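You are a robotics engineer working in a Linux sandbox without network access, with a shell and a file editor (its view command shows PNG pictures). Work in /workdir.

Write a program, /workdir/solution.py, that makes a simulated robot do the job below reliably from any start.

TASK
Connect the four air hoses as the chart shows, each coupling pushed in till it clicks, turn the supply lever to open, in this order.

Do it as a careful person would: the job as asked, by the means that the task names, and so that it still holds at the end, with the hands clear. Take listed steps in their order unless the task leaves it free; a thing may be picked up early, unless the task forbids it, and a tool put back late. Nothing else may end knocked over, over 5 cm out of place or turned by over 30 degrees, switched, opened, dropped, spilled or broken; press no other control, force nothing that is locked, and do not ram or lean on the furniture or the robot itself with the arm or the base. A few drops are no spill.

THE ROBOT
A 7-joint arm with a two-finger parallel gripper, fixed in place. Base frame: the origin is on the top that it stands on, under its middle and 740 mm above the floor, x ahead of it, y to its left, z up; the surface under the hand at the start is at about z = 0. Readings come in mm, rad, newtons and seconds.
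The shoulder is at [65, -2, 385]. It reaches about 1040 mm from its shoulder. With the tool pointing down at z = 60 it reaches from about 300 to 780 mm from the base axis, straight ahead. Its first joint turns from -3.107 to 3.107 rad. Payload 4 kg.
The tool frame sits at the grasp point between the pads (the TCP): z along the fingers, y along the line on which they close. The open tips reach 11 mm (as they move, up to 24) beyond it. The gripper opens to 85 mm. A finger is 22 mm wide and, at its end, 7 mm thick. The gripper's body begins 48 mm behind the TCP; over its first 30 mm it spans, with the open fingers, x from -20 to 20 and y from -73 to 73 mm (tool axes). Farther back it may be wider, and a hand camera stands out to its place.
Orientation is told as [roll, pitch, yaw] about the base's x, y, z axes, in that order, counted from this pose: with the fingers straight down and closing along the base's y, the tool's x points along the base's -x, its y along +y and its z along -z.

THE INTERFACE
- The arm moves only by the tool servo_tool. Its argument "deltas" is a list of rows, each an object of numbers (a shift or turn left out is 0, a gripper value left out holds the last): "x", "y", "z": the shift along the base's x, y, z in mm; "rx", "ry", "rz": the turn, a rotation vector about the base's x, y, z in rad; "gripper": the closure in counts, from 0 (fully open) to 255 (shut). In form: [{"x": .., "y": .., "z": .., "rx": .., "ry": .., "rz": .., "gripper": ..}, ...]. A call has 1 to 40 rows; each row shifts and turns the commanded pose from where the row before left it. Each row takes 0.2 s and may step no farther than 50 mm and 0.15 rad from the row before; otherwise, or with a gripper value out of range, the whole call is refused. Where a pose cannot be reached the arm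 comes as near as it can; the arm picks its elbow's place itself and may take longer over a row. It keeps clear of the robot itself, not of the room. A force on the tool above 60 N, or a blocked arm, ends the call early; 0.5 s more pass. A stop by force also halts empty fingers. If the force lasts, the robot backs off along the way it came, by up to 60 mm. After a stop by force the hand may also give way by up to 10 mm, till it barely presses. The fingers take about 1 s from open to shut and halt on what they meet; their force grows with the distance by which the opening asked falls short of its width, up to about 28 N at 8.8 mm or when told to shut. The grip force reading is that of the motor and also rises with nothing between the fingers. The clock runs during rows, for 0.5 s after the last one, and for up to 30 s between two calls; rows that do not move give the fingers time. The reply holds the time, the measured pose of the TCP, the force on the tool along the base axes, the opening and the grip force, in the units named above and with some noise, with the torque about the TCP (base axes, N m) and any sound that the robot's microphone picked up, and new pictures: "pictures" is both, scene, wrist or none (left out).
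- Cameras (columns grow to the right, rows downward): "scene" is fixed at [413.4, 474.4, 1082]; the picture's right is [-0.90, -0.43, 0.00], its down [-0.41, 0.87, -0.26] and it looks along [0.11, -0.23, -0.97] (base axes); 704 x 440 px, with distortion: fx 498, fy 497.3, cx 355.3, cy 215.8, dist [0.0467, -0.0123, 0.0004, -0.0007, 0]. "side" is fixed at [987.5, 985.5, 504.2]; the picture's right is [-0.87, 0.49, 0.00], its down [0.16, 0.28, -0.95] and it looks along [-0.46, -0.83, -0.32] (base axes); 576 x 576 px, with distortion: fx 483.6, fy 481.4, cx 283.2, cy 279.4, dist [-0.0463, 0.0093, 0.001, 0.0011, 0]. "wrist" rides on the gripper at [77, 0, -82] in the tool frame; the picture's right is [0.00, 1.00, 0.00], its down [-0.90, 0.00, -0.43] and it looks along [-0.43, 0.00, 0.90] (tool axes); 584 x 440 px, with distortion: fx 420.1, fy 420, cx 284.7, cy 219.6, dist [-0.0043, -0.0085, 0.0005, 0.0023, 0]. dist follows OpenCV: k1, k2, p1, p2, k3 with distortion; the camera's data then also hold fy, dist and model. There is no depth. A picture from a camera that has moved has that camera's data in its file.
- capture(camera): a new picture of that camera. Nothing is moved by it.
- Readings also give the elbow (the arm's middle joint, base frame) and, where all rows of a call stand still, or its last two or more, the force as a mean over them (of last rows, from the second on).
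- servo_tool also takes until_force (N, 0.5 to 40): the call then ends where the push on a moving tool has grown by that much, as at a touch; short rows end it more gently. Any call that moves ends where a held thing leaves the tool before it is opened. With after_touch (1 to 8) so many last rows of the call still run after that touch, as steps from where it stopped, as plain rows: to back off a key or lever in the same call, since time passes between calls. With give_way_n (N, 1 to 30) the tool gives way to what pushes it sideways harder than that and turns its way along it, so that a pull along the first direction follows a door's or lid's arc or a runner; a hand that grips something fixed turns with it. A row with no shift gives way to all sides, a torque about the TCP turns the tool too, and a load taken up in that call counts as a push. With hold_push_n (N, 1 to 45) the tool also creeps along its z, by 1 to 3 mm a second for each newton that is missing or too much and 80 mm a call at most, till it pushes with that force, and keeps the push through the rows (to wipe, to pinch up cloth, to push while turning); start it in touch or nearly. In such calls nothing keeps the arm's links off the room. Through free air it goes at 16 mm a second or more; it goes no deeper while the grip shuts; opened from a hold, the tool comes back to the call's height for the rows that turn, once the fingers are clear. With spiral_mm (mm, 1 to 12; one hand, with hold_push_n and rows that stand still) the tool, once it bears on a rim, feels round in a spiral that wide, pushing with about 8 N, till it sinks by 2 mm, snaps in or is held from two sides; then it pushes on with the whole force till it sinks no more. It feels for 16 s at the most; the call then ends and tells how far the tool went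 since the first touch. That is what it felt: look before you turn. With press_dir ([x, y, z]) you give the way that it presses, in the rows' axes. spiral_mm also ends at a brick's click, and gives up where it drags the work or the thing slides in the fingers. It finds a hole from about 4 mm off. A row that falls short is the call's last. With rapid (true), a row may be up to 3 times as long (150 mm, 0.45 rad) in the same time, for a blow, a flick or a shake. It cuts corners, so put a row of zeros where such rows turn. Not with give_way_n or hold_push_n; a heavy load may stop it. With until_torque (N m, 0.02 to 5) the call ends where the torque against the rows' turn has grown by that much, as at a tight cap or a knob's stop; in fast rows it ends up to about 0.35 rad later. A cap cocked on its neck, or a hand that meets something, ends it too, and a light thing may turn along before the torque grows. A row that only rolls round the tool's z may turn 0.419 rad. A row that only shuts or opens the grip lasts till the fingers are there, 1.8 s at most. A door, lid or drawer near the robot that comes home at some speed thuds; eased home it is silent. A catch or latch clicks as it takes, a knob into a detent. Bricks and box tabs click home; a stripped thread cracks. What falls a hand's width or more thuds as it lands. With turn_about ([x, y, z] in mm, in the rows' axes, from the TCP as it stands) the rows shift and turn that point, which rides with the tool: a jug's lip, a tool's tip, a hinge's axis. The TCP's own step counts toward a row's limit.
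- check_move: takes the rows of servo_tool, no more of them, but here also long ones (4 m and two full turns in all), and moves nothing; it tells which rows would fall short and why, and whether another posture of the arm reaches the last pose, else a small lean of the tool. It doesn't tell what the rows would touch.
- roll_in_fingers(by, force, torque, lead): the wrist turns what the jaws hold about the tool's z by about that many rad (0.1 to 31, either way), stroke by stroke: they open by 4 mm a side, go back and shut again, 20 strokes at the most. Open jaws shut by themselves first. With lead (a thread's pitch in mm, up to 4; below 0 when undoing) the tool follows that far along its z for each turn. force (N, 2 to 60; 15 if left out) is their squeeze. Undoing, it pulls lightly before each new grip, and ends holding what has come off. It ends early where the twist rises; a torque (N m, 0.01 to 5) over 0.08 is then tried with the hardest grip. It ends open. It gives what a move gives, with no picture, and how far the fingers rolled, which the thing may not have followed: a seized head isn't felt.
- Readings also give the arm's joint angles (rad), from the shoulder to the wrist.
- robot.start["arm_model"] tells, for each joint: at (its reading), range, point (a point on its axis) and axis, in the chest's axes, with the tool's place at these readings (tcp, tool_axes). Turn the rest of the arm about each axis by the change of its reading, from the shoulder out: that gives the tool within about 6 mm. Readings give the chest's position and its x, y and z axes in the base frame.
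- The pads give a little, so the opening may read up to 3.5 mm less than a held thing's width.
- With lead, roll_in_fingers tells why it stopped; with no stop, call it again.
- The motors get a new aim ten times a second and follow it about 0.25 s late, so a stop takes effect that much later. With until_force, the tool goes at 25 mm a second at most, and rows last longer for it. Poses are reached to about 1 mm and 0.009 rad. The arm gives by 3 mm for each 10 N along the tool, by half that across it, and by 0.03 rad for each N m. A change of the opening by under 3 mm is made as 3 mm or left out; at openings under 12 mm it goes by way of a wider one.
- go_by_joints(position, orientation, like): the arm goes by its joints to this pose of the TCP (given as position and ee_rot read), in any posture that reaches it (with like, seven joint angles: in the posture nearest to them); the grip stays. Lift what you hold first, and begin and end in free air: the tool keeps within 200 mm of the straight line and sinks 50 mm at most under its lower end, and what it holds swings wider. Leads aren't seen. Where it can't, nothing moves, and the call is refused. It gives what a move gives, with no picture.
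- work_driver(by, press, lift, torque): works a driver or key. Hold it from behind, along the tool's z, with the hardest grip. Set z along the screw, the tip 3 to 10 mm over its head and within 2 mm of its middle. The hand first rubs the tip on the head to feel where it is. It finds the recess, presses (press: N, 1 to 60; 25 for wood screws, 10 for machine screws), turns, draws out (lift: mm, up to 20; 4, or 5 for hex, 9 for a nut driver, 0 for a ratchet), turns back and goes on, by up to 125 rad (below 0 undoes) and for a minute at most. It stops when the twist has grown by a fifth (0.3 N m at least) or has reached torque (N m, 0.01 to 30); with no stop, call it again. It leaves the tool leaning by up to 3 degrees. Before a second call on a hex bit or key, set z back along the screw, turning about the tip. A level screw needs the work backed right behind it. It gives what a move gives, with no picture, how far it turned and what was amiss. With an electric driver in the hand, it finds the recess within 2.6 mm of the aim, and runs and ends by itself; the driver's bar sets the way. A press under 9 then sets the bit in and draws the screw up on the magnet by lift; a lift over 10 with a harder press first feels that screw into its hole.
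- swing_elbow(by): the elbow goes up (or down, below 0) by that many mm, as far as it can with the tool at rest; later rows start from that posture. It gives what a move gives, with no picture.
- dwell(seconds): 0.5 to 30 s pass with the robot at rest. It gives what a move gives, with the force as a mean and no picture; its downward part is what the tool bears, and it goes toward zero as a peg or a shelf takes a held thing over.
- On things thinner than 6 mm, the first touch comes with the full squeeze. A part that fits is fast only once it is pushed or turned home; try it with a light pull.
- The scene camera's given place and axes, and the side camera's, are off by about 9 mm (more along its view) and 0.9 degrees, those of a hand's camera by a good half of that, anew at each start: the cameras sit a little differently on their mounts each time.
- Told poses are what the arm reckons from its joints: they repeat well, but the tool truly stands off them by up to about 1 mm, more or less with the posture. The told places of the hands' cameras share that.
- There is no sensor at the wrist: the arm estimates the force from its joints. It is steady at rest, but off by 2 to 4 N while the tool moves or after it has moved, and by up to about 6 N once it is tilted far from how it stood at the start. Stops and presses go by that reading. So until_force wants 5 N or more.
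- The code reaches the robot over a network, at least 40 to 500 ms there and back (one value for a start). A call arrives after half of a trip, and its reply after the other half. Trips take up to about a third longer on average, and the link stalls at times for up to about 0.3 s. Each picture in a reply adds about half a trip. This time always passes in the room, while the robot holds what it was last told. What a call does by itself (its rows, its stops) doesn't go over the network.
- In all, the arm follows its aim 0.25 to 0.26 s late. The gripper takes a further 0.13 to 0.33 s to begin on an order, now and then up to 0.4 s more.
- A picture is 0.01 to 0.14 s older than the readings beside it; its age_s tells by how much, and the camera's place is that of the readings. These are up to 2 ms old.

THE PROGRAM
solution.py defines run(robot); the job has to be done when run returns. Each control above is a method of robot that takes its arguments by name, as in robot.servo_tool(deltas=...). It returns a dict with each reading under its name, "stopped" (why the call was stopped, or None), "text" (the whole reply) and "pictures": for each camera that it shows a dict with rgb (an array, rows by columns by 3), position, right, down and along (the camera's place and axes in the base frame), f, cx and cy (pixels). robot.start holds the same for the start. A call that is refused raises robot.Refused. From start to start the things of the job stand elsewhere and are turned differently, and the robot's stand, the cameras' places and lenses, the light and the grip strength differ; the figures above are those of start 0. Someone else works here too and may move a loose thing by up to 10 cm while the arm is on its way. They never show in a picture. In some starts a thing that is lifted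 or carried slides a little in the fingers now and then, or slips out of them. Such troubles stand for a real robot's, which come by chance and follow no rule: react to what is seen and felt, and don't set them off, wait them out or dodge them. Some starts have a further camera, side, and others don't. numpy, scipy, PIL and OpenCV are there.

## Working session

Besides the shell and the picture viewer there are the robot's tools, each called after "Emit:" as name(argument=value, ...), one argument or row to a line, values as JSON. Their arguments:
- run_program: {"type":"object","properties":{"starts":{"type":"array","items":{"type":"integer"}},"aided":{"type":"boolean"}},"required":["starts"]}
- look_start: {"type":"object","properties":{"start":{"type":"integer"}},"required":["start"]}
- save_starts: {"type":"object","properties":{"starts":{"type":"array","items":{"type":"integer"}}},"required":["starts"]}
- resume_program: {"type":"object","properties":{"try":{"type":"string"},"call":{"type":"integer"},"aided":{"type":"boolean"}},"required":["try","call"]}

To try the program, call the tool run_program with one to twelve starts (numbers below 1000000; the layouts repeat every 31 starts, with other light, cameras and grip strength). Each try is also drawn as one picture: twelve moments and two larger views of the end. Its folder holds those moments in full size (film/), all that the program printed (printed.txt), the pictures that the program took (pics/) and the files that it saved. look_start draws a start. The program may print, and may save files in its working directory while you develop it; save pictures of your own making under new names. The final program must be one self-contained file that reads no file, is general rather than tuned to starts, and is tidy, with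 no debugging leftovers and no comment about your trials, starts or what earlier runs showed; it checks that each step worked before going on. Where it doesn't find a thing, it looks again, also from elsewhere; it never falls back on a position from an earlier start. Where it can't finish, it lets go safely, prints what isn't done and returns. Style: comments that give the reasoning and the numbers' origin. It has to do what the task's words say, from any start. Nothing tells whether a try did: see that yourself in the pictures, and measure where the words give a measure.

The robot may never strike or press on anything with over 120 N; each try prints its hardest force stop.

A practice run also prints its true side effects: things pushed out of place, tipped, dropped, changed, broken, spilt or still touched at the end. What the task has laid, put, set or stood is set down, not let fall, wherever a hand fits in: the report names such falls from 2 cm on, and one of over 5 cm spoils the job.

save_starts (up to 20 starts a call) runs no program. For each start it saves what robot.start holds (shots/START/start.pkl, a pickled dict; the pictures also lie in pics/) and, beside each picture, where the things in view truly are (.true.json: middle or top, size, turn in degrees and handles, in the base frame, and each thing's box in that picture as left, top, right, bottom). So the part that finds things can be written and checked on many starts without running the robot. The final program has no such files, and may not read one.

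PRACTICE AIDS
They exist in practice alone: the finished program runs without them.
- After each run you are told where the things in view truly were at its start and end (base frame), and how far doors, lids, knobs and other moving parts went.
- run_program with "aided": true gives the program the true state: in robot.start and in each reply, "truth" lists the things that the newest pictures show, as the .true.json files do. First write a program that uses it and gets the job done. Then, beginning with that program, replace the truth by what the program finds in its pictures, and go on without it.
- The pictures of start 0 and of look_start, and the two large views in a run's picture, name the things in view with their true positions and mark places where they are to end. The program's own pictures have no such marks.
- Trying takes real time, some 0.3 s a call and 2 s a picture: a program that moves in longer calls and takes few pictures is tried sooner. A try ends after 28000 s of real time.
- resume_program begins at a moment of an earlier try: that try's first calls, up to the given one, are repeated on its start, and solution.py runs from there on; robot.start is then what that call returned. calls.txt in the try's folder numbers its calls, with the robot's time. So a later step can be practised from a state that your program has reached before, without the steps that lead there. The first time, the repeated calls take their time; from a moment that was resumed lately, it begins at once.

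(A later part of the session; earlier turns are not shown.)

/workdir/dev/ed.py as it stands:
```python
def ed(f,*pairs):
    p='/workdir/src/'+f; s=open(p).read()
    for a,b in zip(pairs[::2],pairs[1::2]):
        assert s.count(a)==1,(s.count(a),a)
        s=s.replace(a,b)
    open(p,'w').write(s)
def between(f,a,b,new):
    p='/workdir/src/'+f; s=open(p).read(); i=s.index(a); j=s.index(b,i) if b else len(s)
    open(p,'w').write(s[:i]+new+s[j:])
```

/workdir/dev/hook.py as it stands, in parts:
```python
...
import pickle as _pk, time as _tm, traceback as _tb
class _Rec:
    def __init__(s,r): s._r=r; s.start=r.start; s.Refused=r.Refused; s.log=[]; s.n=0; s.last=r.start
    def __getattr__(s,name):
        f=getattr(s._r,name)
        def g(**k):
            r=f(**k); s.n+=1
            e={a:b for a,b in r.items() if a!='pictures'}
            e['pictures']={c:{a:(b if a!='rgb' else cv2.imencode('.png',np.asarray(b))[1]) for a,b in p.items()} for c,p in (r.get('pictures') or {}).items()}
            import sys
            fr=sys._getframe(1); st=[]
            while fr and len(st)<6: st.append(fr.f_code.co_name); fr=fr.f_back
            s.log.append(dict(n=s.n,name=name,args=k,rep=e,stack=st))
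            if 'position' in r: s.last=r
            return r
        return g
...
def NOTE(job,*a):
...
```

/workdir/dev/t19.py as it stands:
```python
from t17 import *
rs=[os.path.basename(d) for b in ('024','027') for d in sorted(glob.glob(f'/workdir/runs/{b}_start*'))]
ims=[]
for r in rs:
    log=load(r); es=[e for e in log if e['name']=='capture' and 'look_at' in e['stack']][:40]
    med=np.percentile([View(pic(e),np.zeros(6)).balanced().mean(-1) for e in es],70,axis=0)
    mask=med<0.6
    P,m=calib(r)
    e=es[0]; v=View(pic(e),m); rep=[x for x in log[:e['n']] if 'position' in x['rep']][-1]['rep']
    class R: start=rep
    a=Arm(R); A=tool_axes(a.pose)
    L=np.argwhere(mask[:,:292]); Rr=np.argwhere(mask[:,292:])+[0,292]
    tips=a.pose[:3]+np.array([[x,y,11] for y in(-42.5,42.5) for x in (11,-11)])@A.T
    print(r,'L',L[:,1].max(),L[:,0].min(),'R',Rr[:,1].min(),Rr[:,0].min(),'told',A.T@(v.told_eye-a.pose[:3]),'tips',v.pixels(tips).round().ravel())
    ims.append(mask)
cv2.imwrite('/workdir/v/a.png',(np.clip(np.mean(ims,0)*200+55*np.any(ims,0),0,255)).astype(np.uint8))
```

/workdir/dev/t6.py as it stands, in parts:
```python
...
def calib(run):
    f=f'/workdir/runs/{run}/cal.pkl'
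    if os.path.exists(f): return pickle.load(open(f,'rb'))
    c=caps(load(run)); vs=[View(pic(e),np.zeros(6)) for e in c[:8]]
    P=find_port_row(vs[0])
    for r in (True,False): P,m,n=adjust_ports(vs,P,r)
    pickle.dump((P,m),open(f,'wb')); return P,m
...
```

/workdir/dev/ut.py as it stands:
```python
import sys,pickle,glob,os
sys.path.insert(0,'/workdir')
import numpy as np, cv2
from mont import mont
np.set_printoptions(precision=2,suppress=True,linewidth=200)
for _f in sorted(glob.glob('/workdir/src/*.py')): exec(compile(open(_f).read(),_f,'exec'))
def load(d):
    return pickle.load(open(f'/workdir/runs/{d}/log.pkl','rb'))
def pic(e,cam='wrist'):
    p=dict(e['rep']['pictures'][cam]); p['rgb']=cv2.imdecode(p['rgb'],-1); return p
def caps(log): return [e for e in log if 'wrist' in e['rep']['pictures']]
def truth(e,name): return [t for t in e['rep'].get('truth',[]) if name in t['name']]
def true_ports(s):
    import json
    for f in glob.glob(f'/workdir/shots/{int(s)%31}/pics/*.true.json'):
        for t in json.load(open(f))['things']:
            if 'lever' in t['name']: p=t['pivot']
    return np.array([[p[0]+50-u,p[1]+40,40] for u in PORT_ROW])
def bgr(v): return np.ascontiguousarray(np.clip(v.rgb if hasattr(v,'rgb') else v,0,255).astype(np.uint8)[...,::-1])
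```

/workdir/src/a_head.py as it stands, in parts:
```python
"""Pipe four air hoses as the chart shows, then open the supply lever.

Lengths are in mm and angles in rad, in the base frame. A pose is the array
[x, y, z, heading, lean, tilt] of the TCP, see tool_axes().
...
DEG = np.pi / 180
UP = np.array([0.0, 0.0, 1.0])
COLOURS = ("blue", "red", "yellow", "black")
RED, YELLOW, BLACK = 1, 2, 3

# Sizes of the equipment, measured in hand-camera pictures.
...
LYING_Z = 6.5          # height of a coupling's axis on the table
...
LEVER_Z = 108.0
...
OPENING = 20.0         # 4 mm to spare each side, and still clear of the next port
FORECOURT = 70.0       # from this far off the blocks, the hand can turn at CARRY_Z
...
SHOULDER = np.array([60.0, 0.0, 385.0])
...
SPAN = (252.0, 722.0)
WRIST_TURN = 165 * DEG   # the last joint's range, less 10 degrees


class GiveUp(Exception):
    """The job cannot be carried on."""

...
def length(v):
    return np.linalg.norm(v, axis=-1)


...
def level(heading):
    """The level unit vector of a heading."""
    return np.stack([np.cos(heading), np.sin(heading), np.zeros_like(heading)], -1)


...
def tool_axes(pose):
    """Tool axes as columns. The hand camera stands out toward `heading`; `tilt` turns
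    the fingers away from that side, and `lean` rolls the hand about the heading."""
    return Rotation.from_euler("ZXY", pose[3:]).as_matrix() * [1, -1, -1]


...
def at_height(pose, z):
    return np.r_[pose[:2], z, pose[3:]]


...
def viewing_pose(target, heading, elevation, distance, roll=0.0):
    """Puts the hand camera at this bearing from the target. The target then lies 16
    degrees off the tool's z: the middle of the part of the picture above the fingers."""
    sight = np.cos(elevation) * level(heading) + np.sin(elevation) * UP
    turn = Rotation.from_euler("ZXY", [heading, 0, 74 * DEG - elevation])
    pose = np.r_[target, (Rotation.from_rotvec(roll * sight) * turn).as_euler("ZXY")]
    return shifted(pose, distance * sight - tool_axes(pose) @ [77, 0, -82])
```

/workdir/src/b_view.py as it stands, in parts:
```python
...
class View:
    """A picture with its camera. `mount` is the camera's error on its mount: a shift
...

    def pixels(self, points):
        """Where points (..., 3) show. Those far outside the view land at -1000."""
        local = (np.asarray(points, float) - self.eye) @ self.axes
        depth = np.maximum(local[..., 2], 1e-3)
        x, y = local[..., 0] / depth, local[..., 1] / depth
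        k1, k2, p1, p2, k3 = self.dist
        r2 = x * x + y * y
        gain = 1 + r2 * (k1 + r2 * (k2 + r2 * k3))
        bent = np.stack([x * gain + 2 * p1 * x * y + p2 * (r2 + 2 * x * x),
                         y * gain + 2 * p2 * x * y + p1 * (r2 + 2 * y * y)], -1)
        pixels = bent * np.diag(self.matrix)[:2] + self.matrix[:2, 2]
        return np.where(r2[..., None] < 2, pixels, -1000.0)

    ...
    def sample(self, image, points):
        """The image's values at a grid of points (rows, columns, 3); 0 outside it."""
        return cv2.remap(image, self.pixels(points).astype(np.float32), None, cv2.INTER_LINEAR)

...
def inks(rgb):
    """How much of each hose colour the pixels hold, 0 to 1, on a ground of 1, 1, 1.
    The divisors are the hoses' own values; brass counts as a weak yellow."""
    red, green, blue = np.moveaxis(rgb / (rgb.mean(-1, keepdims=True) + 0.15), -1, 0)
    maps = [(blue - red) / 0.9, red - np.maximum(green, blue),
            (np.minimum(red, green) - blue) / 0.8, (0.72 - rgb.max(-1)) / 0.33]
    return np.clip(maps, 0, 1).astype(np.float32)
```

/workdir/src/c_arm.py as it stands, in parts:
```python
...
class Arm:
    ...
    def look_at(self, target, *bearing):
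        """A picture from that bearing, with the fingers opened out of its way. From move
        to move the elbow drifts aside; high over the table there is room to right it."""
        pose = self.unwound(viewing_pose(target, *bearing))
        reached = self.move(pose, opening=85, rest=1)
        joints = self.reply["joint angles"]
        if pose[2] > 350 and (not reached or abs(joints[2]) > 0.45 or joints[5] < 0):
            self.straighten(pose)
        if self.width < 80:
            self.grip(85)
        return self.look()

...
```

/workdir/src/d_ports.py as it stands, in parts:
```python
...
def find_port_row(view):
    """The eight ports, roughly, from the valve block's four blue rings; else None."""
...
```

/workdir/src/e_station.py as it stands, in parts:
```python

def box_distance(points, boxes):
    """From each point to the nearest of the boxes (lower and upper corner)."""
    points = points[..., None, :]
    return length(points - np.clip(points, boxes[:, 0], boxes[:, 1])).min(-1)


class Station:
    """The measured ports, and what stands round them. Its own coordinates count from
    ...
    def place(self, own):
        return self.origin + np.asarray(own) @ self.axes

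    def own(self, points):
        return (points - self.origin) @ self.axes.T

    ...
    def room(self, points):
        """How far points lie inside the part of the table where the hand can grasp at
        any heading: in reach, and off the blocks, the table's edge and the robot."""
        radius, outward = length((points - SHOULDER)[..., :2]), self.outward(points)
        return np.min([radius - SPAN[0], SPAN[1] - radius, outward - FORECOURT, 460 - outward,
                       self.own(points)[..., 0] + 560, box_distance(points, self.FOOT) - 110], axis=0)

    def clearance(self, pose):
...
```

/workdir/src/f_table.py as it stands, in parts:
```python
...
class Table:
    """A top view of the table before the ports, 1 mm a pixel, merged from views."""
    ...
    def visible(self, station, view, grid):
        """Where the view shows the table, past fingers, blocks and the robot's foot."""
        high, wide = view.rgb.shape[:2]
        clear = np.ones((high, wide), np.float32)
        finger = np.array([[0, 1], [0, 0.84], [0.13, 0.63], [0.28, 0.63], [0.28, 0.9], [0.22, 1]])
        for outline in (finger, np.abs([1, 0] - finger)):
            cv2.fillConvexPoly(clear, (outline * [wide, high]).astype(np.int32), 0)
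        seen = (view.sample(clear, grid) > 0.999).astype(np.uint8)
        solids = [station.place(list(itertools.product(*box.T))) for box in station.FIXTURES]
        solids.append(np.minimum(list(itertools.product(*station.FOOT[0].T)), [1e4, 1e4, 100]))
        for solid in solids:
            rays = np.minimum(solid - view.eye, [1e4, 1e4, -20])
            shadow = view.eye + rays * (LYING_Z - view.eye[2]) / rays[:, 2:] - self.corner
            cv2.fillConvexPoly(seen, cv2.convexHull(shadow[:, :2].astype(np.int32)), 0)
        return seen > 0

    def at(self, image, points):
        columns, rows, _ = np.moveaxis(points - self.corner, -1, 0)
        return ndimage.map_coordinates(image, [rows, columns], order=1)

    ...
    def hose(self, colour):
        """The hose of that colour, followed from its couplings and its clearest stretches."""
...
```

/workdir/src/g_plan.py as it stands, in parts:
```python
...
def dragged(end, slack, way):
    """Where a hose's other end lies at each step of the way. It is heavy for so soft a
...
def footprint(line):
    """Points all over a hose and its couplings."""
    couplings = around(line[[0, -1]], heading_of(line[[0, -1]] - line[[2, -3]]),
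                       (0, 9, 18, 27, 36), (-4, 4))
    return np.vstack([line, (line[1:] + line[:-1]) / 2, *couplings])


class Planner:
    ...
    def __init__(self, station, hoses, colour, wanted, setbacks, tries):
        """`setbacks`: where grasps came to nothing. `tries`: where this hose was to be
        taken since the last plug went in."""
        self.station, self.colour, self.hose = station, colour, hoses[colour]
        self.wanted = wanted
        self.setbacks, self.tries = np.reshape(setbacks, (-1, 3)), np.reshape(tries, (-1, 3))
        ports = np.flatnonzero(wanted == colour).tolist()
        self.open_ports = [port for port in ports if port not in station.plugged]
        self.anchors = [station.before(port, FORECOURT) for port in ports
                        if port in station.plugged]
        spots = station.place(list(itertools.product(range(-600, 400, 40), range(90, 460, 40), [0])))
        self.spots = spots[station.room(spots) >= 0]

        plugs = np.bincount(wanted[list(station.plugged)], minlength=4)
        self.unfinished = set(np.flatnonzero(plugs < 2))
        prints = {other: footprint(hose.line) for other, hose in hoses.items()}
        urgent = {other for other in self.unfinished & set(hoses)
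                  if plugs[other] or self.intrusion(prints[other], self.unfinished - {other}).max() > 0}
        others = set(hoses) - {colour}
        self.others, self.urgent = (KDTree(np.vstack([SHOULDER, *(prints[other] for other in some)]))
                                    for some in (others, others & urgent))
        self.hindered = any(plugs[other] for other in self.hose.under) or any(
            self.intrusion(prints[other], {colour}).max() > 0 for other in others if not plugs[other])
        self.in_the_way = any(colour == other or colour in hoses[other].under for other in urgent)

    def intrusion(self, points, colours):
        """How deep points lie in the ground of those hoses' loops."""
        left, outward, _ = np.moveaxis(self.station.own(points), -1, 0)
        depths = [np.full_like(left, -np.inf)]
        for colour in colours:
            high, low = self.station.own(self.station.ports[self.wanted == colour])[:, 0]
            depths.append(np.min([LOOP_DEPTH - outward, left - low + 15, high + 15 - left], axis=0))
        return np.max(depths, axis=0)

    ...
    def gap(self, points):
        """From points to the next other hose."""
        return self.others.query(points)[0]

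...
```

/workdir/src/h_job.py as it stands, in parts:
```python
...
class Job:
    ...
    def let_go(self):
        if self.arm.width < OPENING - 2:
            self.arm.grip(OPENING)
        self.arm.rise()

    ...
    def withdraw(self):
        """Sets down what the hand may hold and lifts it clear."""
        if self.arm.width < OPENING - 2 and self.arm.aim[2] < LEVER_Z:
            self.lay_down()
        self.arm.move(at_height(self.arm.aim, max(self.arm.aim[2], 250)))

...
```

View /workdir/v/a.png

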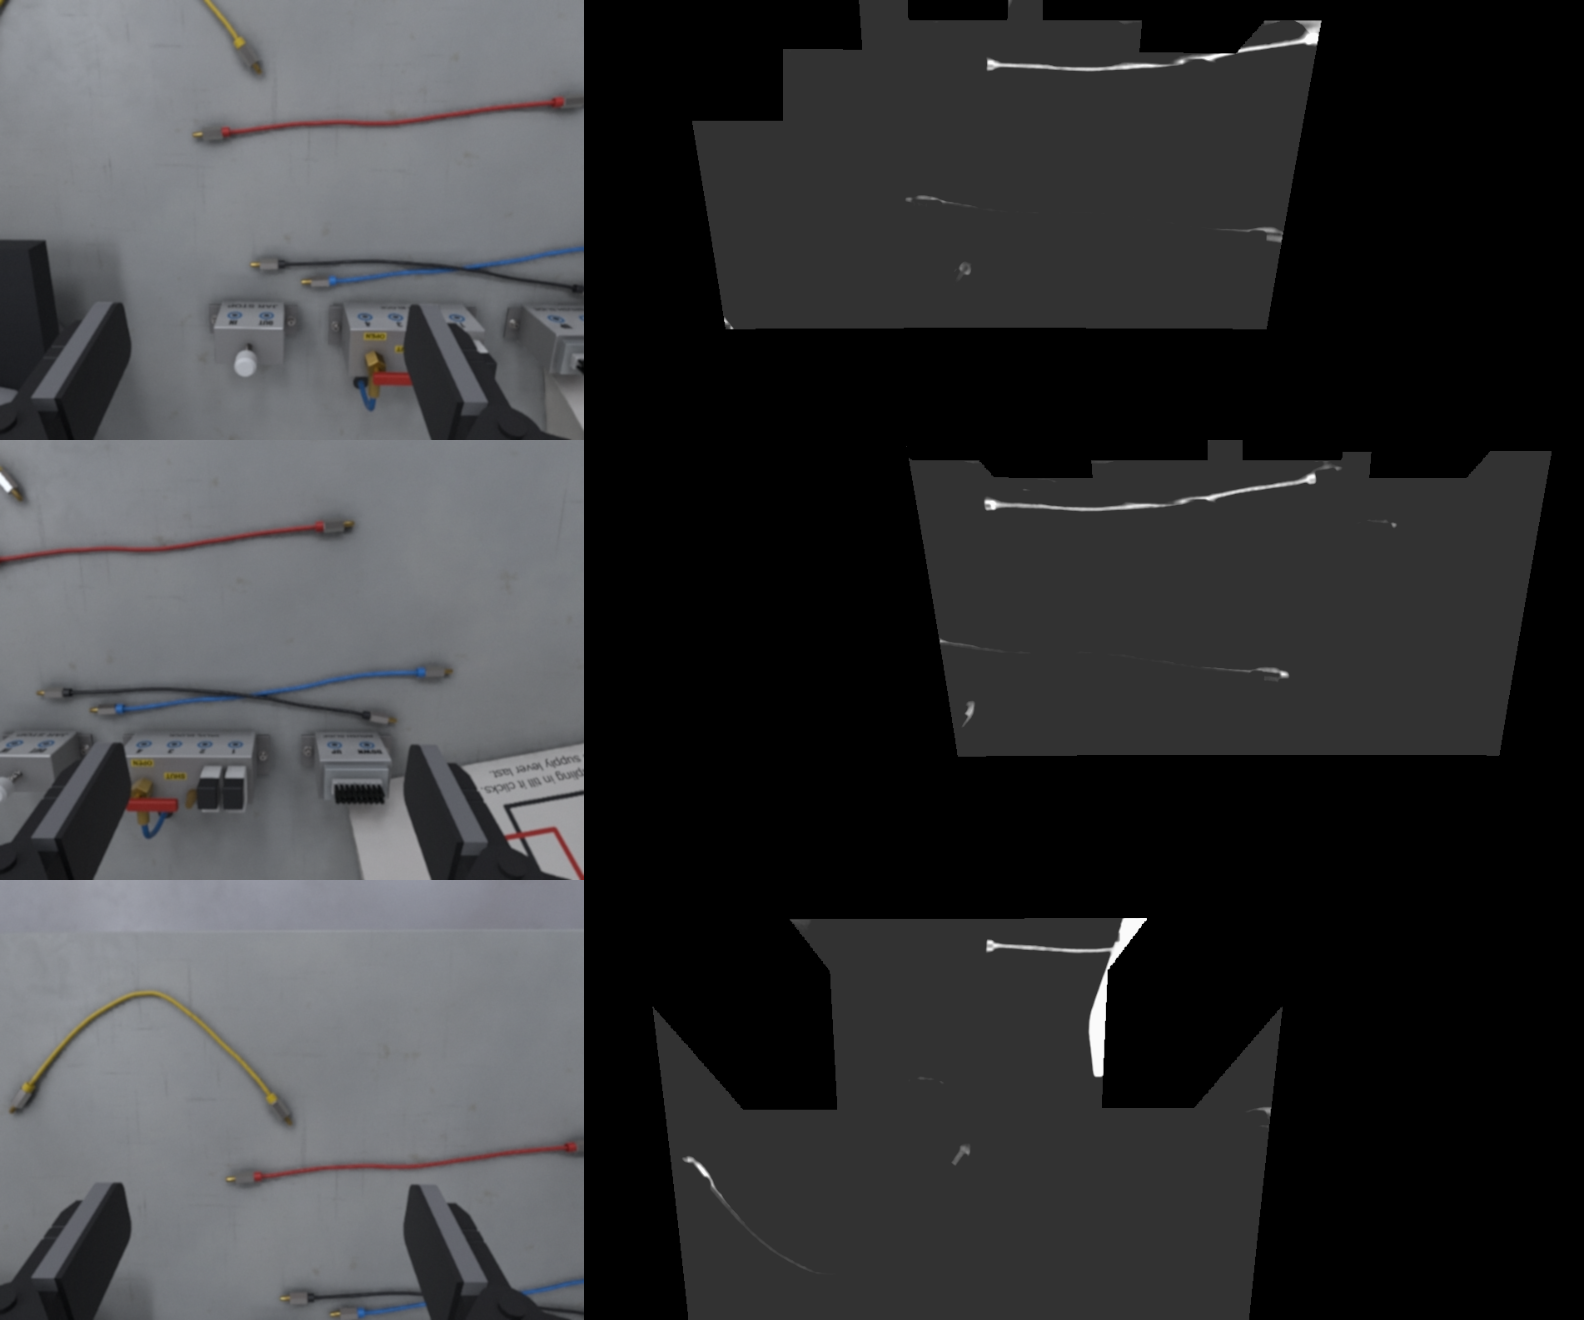

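```bash
cd /workdir/dev; python - <<'E'
s=open('t6.py').read()
s=s.replace("vs=[View(pic(e),np.zeros(6)) for e in c[:8]]\n    P=find_port_row(vs[0])","vs=[View(pic(e),np.zeros(6)) for e in c if 'find_station' in e['stack']]\n    while (P:=find_port_row(vs[0])) is None: vs.pop(0)")
open('t6.py','w').write(s)
s=open('t19.py').read()
s=s.replace("for r in rs:\n","for r in rs:\n    if r=='024_start30': continue\n")
open('t19.py','w').write(s)
E
python t19.py
```

```text
024_start23 L 148 297 R 442 298 told [ 77.58   0.33 -81.73] tips [140. 292. 151. 353. 451. 293. 438. 355.]
024_start24 L 135 321 R 441 323 told [ 76.19   0.53 -81.19] tips [124. 312. 137. 375. 449. 313. 437. 376.]
024_start25 L 142 306 R 457 307 told [ 76.3   -0.41 -81.34] tips [134. 294. 146. 359. 470. 296. 455. 362.]
024_start28 L 137 288 R 424 293 told [ 76.24   0.43 -81.35] tips [126. 278. 138. 339. 432. 283. 420. 344.]
024_start29 L 118 316 R 434 315 told [ 76.99   0.82 -81.66] tips [104. 308. 119. 373. 441. 307. 428. 372.]
024_start40 L 147 309 R 410 309 told [ 76.75  -0.22 -81.5 ] tips [ 95. 302. 110. 364. 418. 300. 408. 363.]
024_start46 L 142 309 R 437 311 told [ 77.53  -0.06 -81.87] tips [135. 303. 146. 364. 448. 306. 435. 366.]
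024_start48 L 135 314 R 436 315 told [ 77.47   0.64 -81.8 ] tips [124. 308. 137. 370. 442. 309. 430. 371.]
024_start50 L 115 299 R 437 301 told [ 77.23  -0.59 -81.68] tips [107. 291. 121. 358. 450. 293. 435. 360.]
024_start52 L 132 295 R 420 296 told [ 76.49  -0.54 -81.4 ] tips [124. 287. 136. 348. 430. 288. 419. 349.]
024_start53 L 156 301 R 455 301 told [ 76.78   0.61 -81.74] tips [146. 292. 157. 355. 464. 292. 450. 355.]
027_start1 L 130 303 R 404 305 told [ 76.27   0.01 -81.49] tips [122. 294. 134. 352. 411. 296. 402. 353.]
027_start10 L 138 325 R 449 327 told [ 76.89   0.13 -81.23] tips [127. 316. 140. 379. 460. 318. 446. 381.]
027_start12 L 133 297 R 429 297 told [ 75.94   0.32 -81.06] tips [121. 287. 134. 349. 438. 286. 426. 349.]
027_start13 L 122 304 R 431 307 told [ 77.05   0.74 -81.56] tips [109. 298. 123. 362. 438. 300. 425. 365.]
027_start132 L 135 296 R 430 296 told [ 75.99  -0.13 -80.98] tips [124. 290. 136. 353. 441. 289. 429. 353.]
027_start148 L 128 286 R 416 285 told [ 77.23   0.06 -81.59] tips [117. 280. 130. 341. 422. 279. 411. 340.]
027_start216 L 130 300 R 436 301 told [ 76.96  -0.66 -81.86] tips [122. 293. 136. 357. 448. 293. 436. 358.]
027_start256 L 106 308 R 424 306 told [ 76.13   0.22 -81.31] tips [ 90. 301. 107. 368. 433. 299. 422. 366.]
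027_start29 L 118 316 R 434 315 told [ 77.06   0.7  -81.61] tips [105. 307. 119. 372. 441. 307. 428. 372.]
027_start30 L 132 296 R 429 297 told [ 76.44   0.63 -81.23] tips [120. 289. 132. 352. 438. 289. 425. 352.]
027_start53 L 156 301 R 455 301 told [ 76.67   0.45 -81.35] tips [146. 293. 156. 356. 466. 294. 451. 357.]
027_start58 L 138 284 R 435 282 told [ 76.53  -0.65 -81.26] tips [130. 276. 143. 340. 448. 273. 436. 338.]
```

```bash
cd /workdir/dev; python - <<'E'
from ed import *
ed('a_head.py','''WRIST_TURN = 165 * DEG   # the last joint's range, less 10 degrees
''','''WRIST_TURN = 165 * DEG   # the last joint's range, less 10 degrees
# The hand camera in the tool frame: its place, and its right, down and along.
CAMERA = np.array([77.0, 0.0, -82.0])
CAMERA_AXES = np.array([[0.0, 1.0, 0.0], [-0.9, 0.0, -0.43], [-0.43, 0.0, 0.9]])
''','tool_axes(pose) @ [77, 0, -82])','tool_axes(pose) @ CAMERA)')
ed('b_view.py','''    def pixels(self, points):''','''    def fingers(self):
        """The corners of each open finger, from its tip to the gripper's body, with
        4 mm to spare. They are so near that the mount's error shifts them by 30 pixels."""
        outline = ((15, 38, 15), (15, 54, 15), (15, 64, -3), (20, 77, -48), (20, 38, -48))
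        corners = np.array([(side * x, y, z) for x, y, z in outline for side in (-1, 1)])
        return [self.told_eye + self.told_axes.apply((finger - CAMERA) @ CAMERA_AXES.T)
                for finger in (corners, corners * [1, -1, 1])]

    def pixels(self, points):''')
between('f_table.py','        high, wide = view.rgb.shape[:2]\n','        solids = [station','''        seen = (view.sample(np.ones_like(view.rgb[..., 0]), grid) > 0.999).astype(np.uint8)
''')
ed('f_table.py','        for solid in solids:','        for solid in solids + view.fingers():')
E
cat > t19.py <<'E'
from t17 import *
rs=[os.path.basename(d) for b in ('024','027') for d in sorted(glob.glob(f'/workdir/runs/{b}_start*'))]
ims=[]
for r in rs:
    if r=='024_start30': continue
    log=load(r); es=[e for e in log if e['name']=='capture' and 'survey' in e['stack']][2]
    P,m=calib(r); S=Station(P); v=View(pic(es),m); T=Table(S,[v])
    px=np.dstack(np.meshgrid(np.arange(584),np.arange(440))).reshape(-1,2)
    seen=T.at(T.steepness,v.at_height(px,LYING_Z)).reshape(440,584)>0
    im=bgr(v); im[~seen,2]=np.minimum(im[~seen,2].astype(int)+70,255)
    ims.append(cv2.resize(im[220:],None,fx=.66,fy=.66))
ims.append(ims[0]*0)
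cv2.imwrite('/workdir/v/a.png',np.vstack([np.hstack(ims[i:i+4]) for i in range(0,24,4)]))
E
python t19.py
```

```text
(no output)
```

View /workdir/v/a.png

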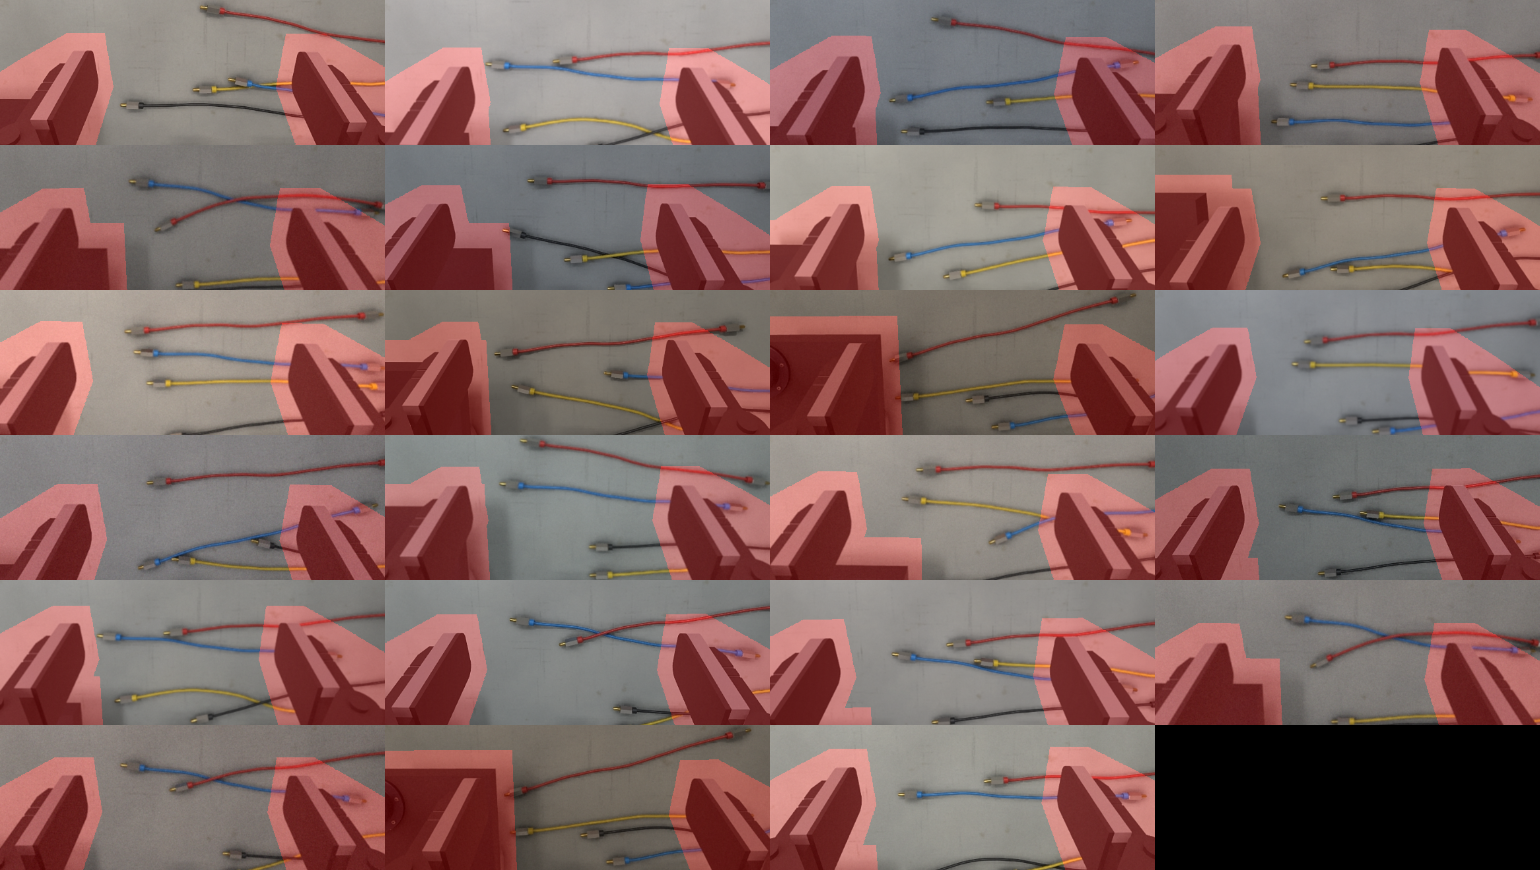

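```bash
cd /workdir/dev; python - <<'E'
from ed import *
ed('b_view.py','4 mm to spare. They','3 mm to spare. They','((15, 38, 15), (15, 54, 15), (15, 64, -3), (20, 77, -48), (20, 38, -48))','((14, 39, 13), (14, 53, 13), (14, 62, -4), (20, 76, -48), (20, 39, -48))')
E
cat > /workdir/mkfinal.py <<'E'
import glob,re,sys,ast
parts=[]
for f in sorted(glob.glob('/workdir/src/*.py')):
    L=[l for l in open(f).read().split('\n') if not l.rstrip().endswith('#DEV') and not l.lstrip().startswith('NOTE(')]
    parts.append('\n'.join(L).strip('\n'))
s=re.sub(r'\n{4,}','\n\n\n','\n\n\n'.join(parts))+'\n'
ast.parse(s)
open(sys.argv[1],'w').write(s)
for i,l in enumerate(s.split('\n'),1):
    if len(l)>100: print(i,len(l),l)
print(s.count('\n'),'lines')
E
python /workdir/mkfinal.py /tmp/final.py; python -m pyflakes /tmp/final.py; python - <<'E'
import re
s=open('/tmp/final.py').read()
for n in set(re.findall(r'def (\w+)',s)+re.findall(r'^\s*([A-Z_]+) =',s,re.M)+['KDTree','cdist','ndimage','optimize','defaultdict','namedtuple','RED']):
    if len(re.findall(r'\b'+n+r'\b',s))<2: print('unused',n)
E
```

```text
497 102                        self.own(points)[..., 0] + 560, box_distance(points, self.FOOT) - 110], axis=0)
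813 101         spots = station.place(list(itertools.product(range(-600, 400, 40), range(90, 460, 40), [0])))
820 104                   if plugs[other] or self.intrusion(prints[other], self.unfinished - {other}).max() > 0}
822 101         self.others, self.urgent = (KDTree(np.vstack([SHOULDER, *(prints[other] for other in some)]))
825 102             self.intrusion(prints[other], {colour}).max() > 0 for other in others if not plugs[other])
848 102         return np.clip(60 - self.station.room(points), 0, 200) + np.clip(60 - self.gap(points), 0, 45)
991 105             ends = np.array([self.spots + rest * level(bearings[-1]), dragged(line[-1], rest, ways)[-1]])
1108 103                 targets = station.place([[-420, 400, 0], [-300, 130, 0], [100, 380, 0], [320, 150, 0]])
1383 lines
unused COLOURS
python3.13: No module named pyflakes
```

```bash
cd /workdir/dev; python - <<'E'
from ed import *
ed('a_head.py','''COLOURS = ("blue", "red", "yellow", "black")
RED, YELLOW, BLACK = 1, 2, 3
''','''RED, YELLOW, BLACK = 1, 2, 3   # hose colours in the order of inks(); blue is 0
''',
'''"""Pipe four air hoses as the chart shows, then open the supply lever.

''','''"""Connect four air hoses as the chart shows, then open the supply lever.

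All is found with the hand camera. It first measures the ports and reads the chart. Then,
before every move, it surveys the table anew, so that a hose that slipped or was shifted
is simply found again. A move plugs one coupling in, or lays a hose where it can be taken
or is out of the way. The lever is turned only when all eight couplings have been heard
to click and are seen to be home.

''')
ed('e_station.py','''def box_distance(points, boxes):''','''# ---------------------------------------------------------------- the station

def box_distance(points, boxes):''',
'''        radius, outward = length((points - SHOULDER)[..., :2]), self.outward(points)
        return np.min([radius - SPAN[0], SPAN[1] - radius, outward - FORECOURT, 460 - outward,
                       self.own(points)[..., 0] + 560, box_distance(points, self.FOOT) - 110], axis=0)
''','''        radius = length((points - SHOULDER)[..., :2])
        left, outward, _ = np.moveaxis(self.own(points), -1, 0)
        return np.min([radius - SPAN[0], SPAN[1] - radius, outward - FORECOURT, 460 - outward,
                       left + 560, box_distance(points, self.FOOT) - 110], axis=0)
''')
ed('g_plan.py','''        spots = station.place(list(itertools.product(range(-600, 400, 40), range(90, 460, 40), [0])))
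''','''        spots = station.place(
            list(itertools.product(range(-600, 400, 40), range(90, 460, 40), [0])))
''')
between('g_plan.py','        self.unfinished = set(','    def intrusion','''        unfinished = set(np.flatnonzero(plugs < 2))
        others = set(hoses) - {colour}
        prints = {other: footprint(hose.line) for other, hose in hoses.items()}

        def intrudes(other, colours):
            return self.intrusion(prints[other], colours).max() > 0

        def tree(colours):   # the shoulder is far off the table, and keeps it from being empty
            return KDTree(np.vstack([SHOULDER, *(prints[other] for other in colours)]))

        urgent = {other for other in unfinished & set(hoses)
                  if plugs[other] or intrudes(other, unfinished - {other})}
        self.others, self.urgent = tree(others), tree(others & urgent)
        self.hindered = (any(plugs[other] for other in self.hose.under)
                         or any(intrudes(other, {colour}) for other in others if not plugs[other]))
        self.in_the_way = any(colour == other or colour in hoses[other].under for other in urgent)

''')
ed('g_plan.py','''        return np.clip(60 - self.station.room(points), 0, 200) + np.clip(60 - self.gap(points), 0, 45)
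''','''        return (np.clip(60 - self.station.room(points), 0, 200)
                + np.clip(60 - self.gap(points), 0, 45))
''','''            ends = np.array([self.spots + rest * level(bearings[-1]), dragged(line[-1], rest, ways)[-1]])
''','''            ends = np.array([self.spots + rest * level(bearings[-1]),
                             dragged(line[-1], rest, ways)[-1]])
''')
ed('h_job.py','''                targets = station.place([[-420, 400, 0], [-300, 130, 0], [100, 380, 0], [320, 150, 0]])
''','''                targets = station.place(
                    [[-420, 400, 0], [-300, 130, 0], [100, 380, 0], [320, 150, 0]])
''','''        if self.arm.width < OPENING - 2 and self.arm.aim[2] < LEVER_Z:
''','''        if self.arm.width < OPENING - 2:
''')
ed('c_arm.py','''        """A picture from that bearing, with the fingers opened out of its way. From move
        to move the elbow drifts aside; high over the table there is room to right it."""''','''        """A picture from that bearing, with the fingers opened out of its way. High over
        the table there is also room to right an arm that has got into a twisted posture."""''')
s=open('hook.py').read()
if 'COLOURS =' not in s: open('hook.py','w').write(s.replace('class _Rec:','COLOURS = ("blue", "red", "yellow", "black")\nclass _Rec:'))
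s=open('ut.py').read()
if 'COLOURS =' not in s: open('ut.py','a').write('COLOURS = ("blue", "red", "yellow", "black")\n')
E
grep -n unfinished ../src/*.py; python /workdir/mkfinal.py /tmp/final.py; sh ../mk.sh; cat t12.py
```

```text
../src/g_plan.py:50:        unfinished = set(np.flatnonzero(plugs < 2))
../src/g_plan.py:60:        urgent = {other for other in unfinished & set(hoses)
../src/g_plan.py:61:                  if plugs[other] or intrudes(other, unfinished - {other})}
1401 lines
from t6 import *
# offline planning on logged surveys: t12.py cols run:n,n   (first survey only: nothing plugged)
ims=[]; W=np.array([3,0,0,1,3,2,1,2])
for a in sys.argv[2:]:
    r,ns=a.split(':'); r=r.replace('_','_start'); P,m=calib(r); S=Station(P); log=load(r)
    for n in map(int,ns.split(',')):
        es=[]
        for e in log[:n][::-1]:
            if 'next_move' not in e['stack'] and 'survey' not in e['stack']: break
            if e['name']=='capture' and 'check_plugs' not in e['stack']: es.append(e)
        T=Table(S,[View(pic(e),m) for e in es]); hs=[T.hose(k) for k in range(4)]; t=time.time()
        ps=[Planner(S,dict(enumerate(hs)),k,W,[],[]) for k in range(4)]; ms=[p.best() for p in ps]
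        print(r,n,round(time.time()-t,1),[('BRYK'[k],''.join('BRYK'[u] for u in hs[k].under),int(p.hindered),int(p.in_the_way),mv.port,int(mv.cost)) for k,(p,mv) in enumerate(zip(ps,ms))])
        im=draw(T,hs); mv=min(ms,key=lambda m:m.cost); px=lambda p:tuple(np.round((p[:2]-T.corner[:2])).astype(int).tolist())
        cv2.circle(im,px(mv.grasp),18,(0,128,255),2)
        for p in mv.route: cv2.circle(im,px(p),3,(0,128,255),-1)
        if mv.route[0][2]>200: [cv2.line(im,px(p),px(p[:3]+k*130*level(p[3])-135*unit((p-mv.route[7])[:3]*[1,1,0])),(0,128,255),1) for k in(-1,1)]
        ims.append(im[:,100:1050])
c=int(sys.argv[1]); mont(ims,c,'/workdir/v/a.png',min(1,1.9/c))
```

```bash
cd /workdir/dev; python t12.py 2 027_1:41,64,114,203
```

```text
027_start1 41 0.8 [('B', 'K', 1, 1, None, 1529), ('R', '', 1, 0, None, 1505), ('Y', '', 1, 1, None, 605), ('K', '', 1, 1, None, 838)]
027_start1 64 0.9 [('B', 'K', 1, 1, None, 1539), ('R', '', 1, 0, None, 1514), ('Y', '', 1, 0, None, 1505), ('K', '', 1, 1, None, 872)]
027_start1 114 0.9 [('B', 'K', 1, 1, None, 1538), ('R', '', 1, 0, None, 1510), ('Y', '', 1, 0, None, 1505), ('K', '', 1, 1, None, 895)]
027_start1 203 0.8 [('B', '', 1, 0, None, 1516), ('R', '', 1, 0, None, 1522), ('Y', 'B', 1, 0, None, 2414), ('K', '', 0, 1, None, 313)]
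```

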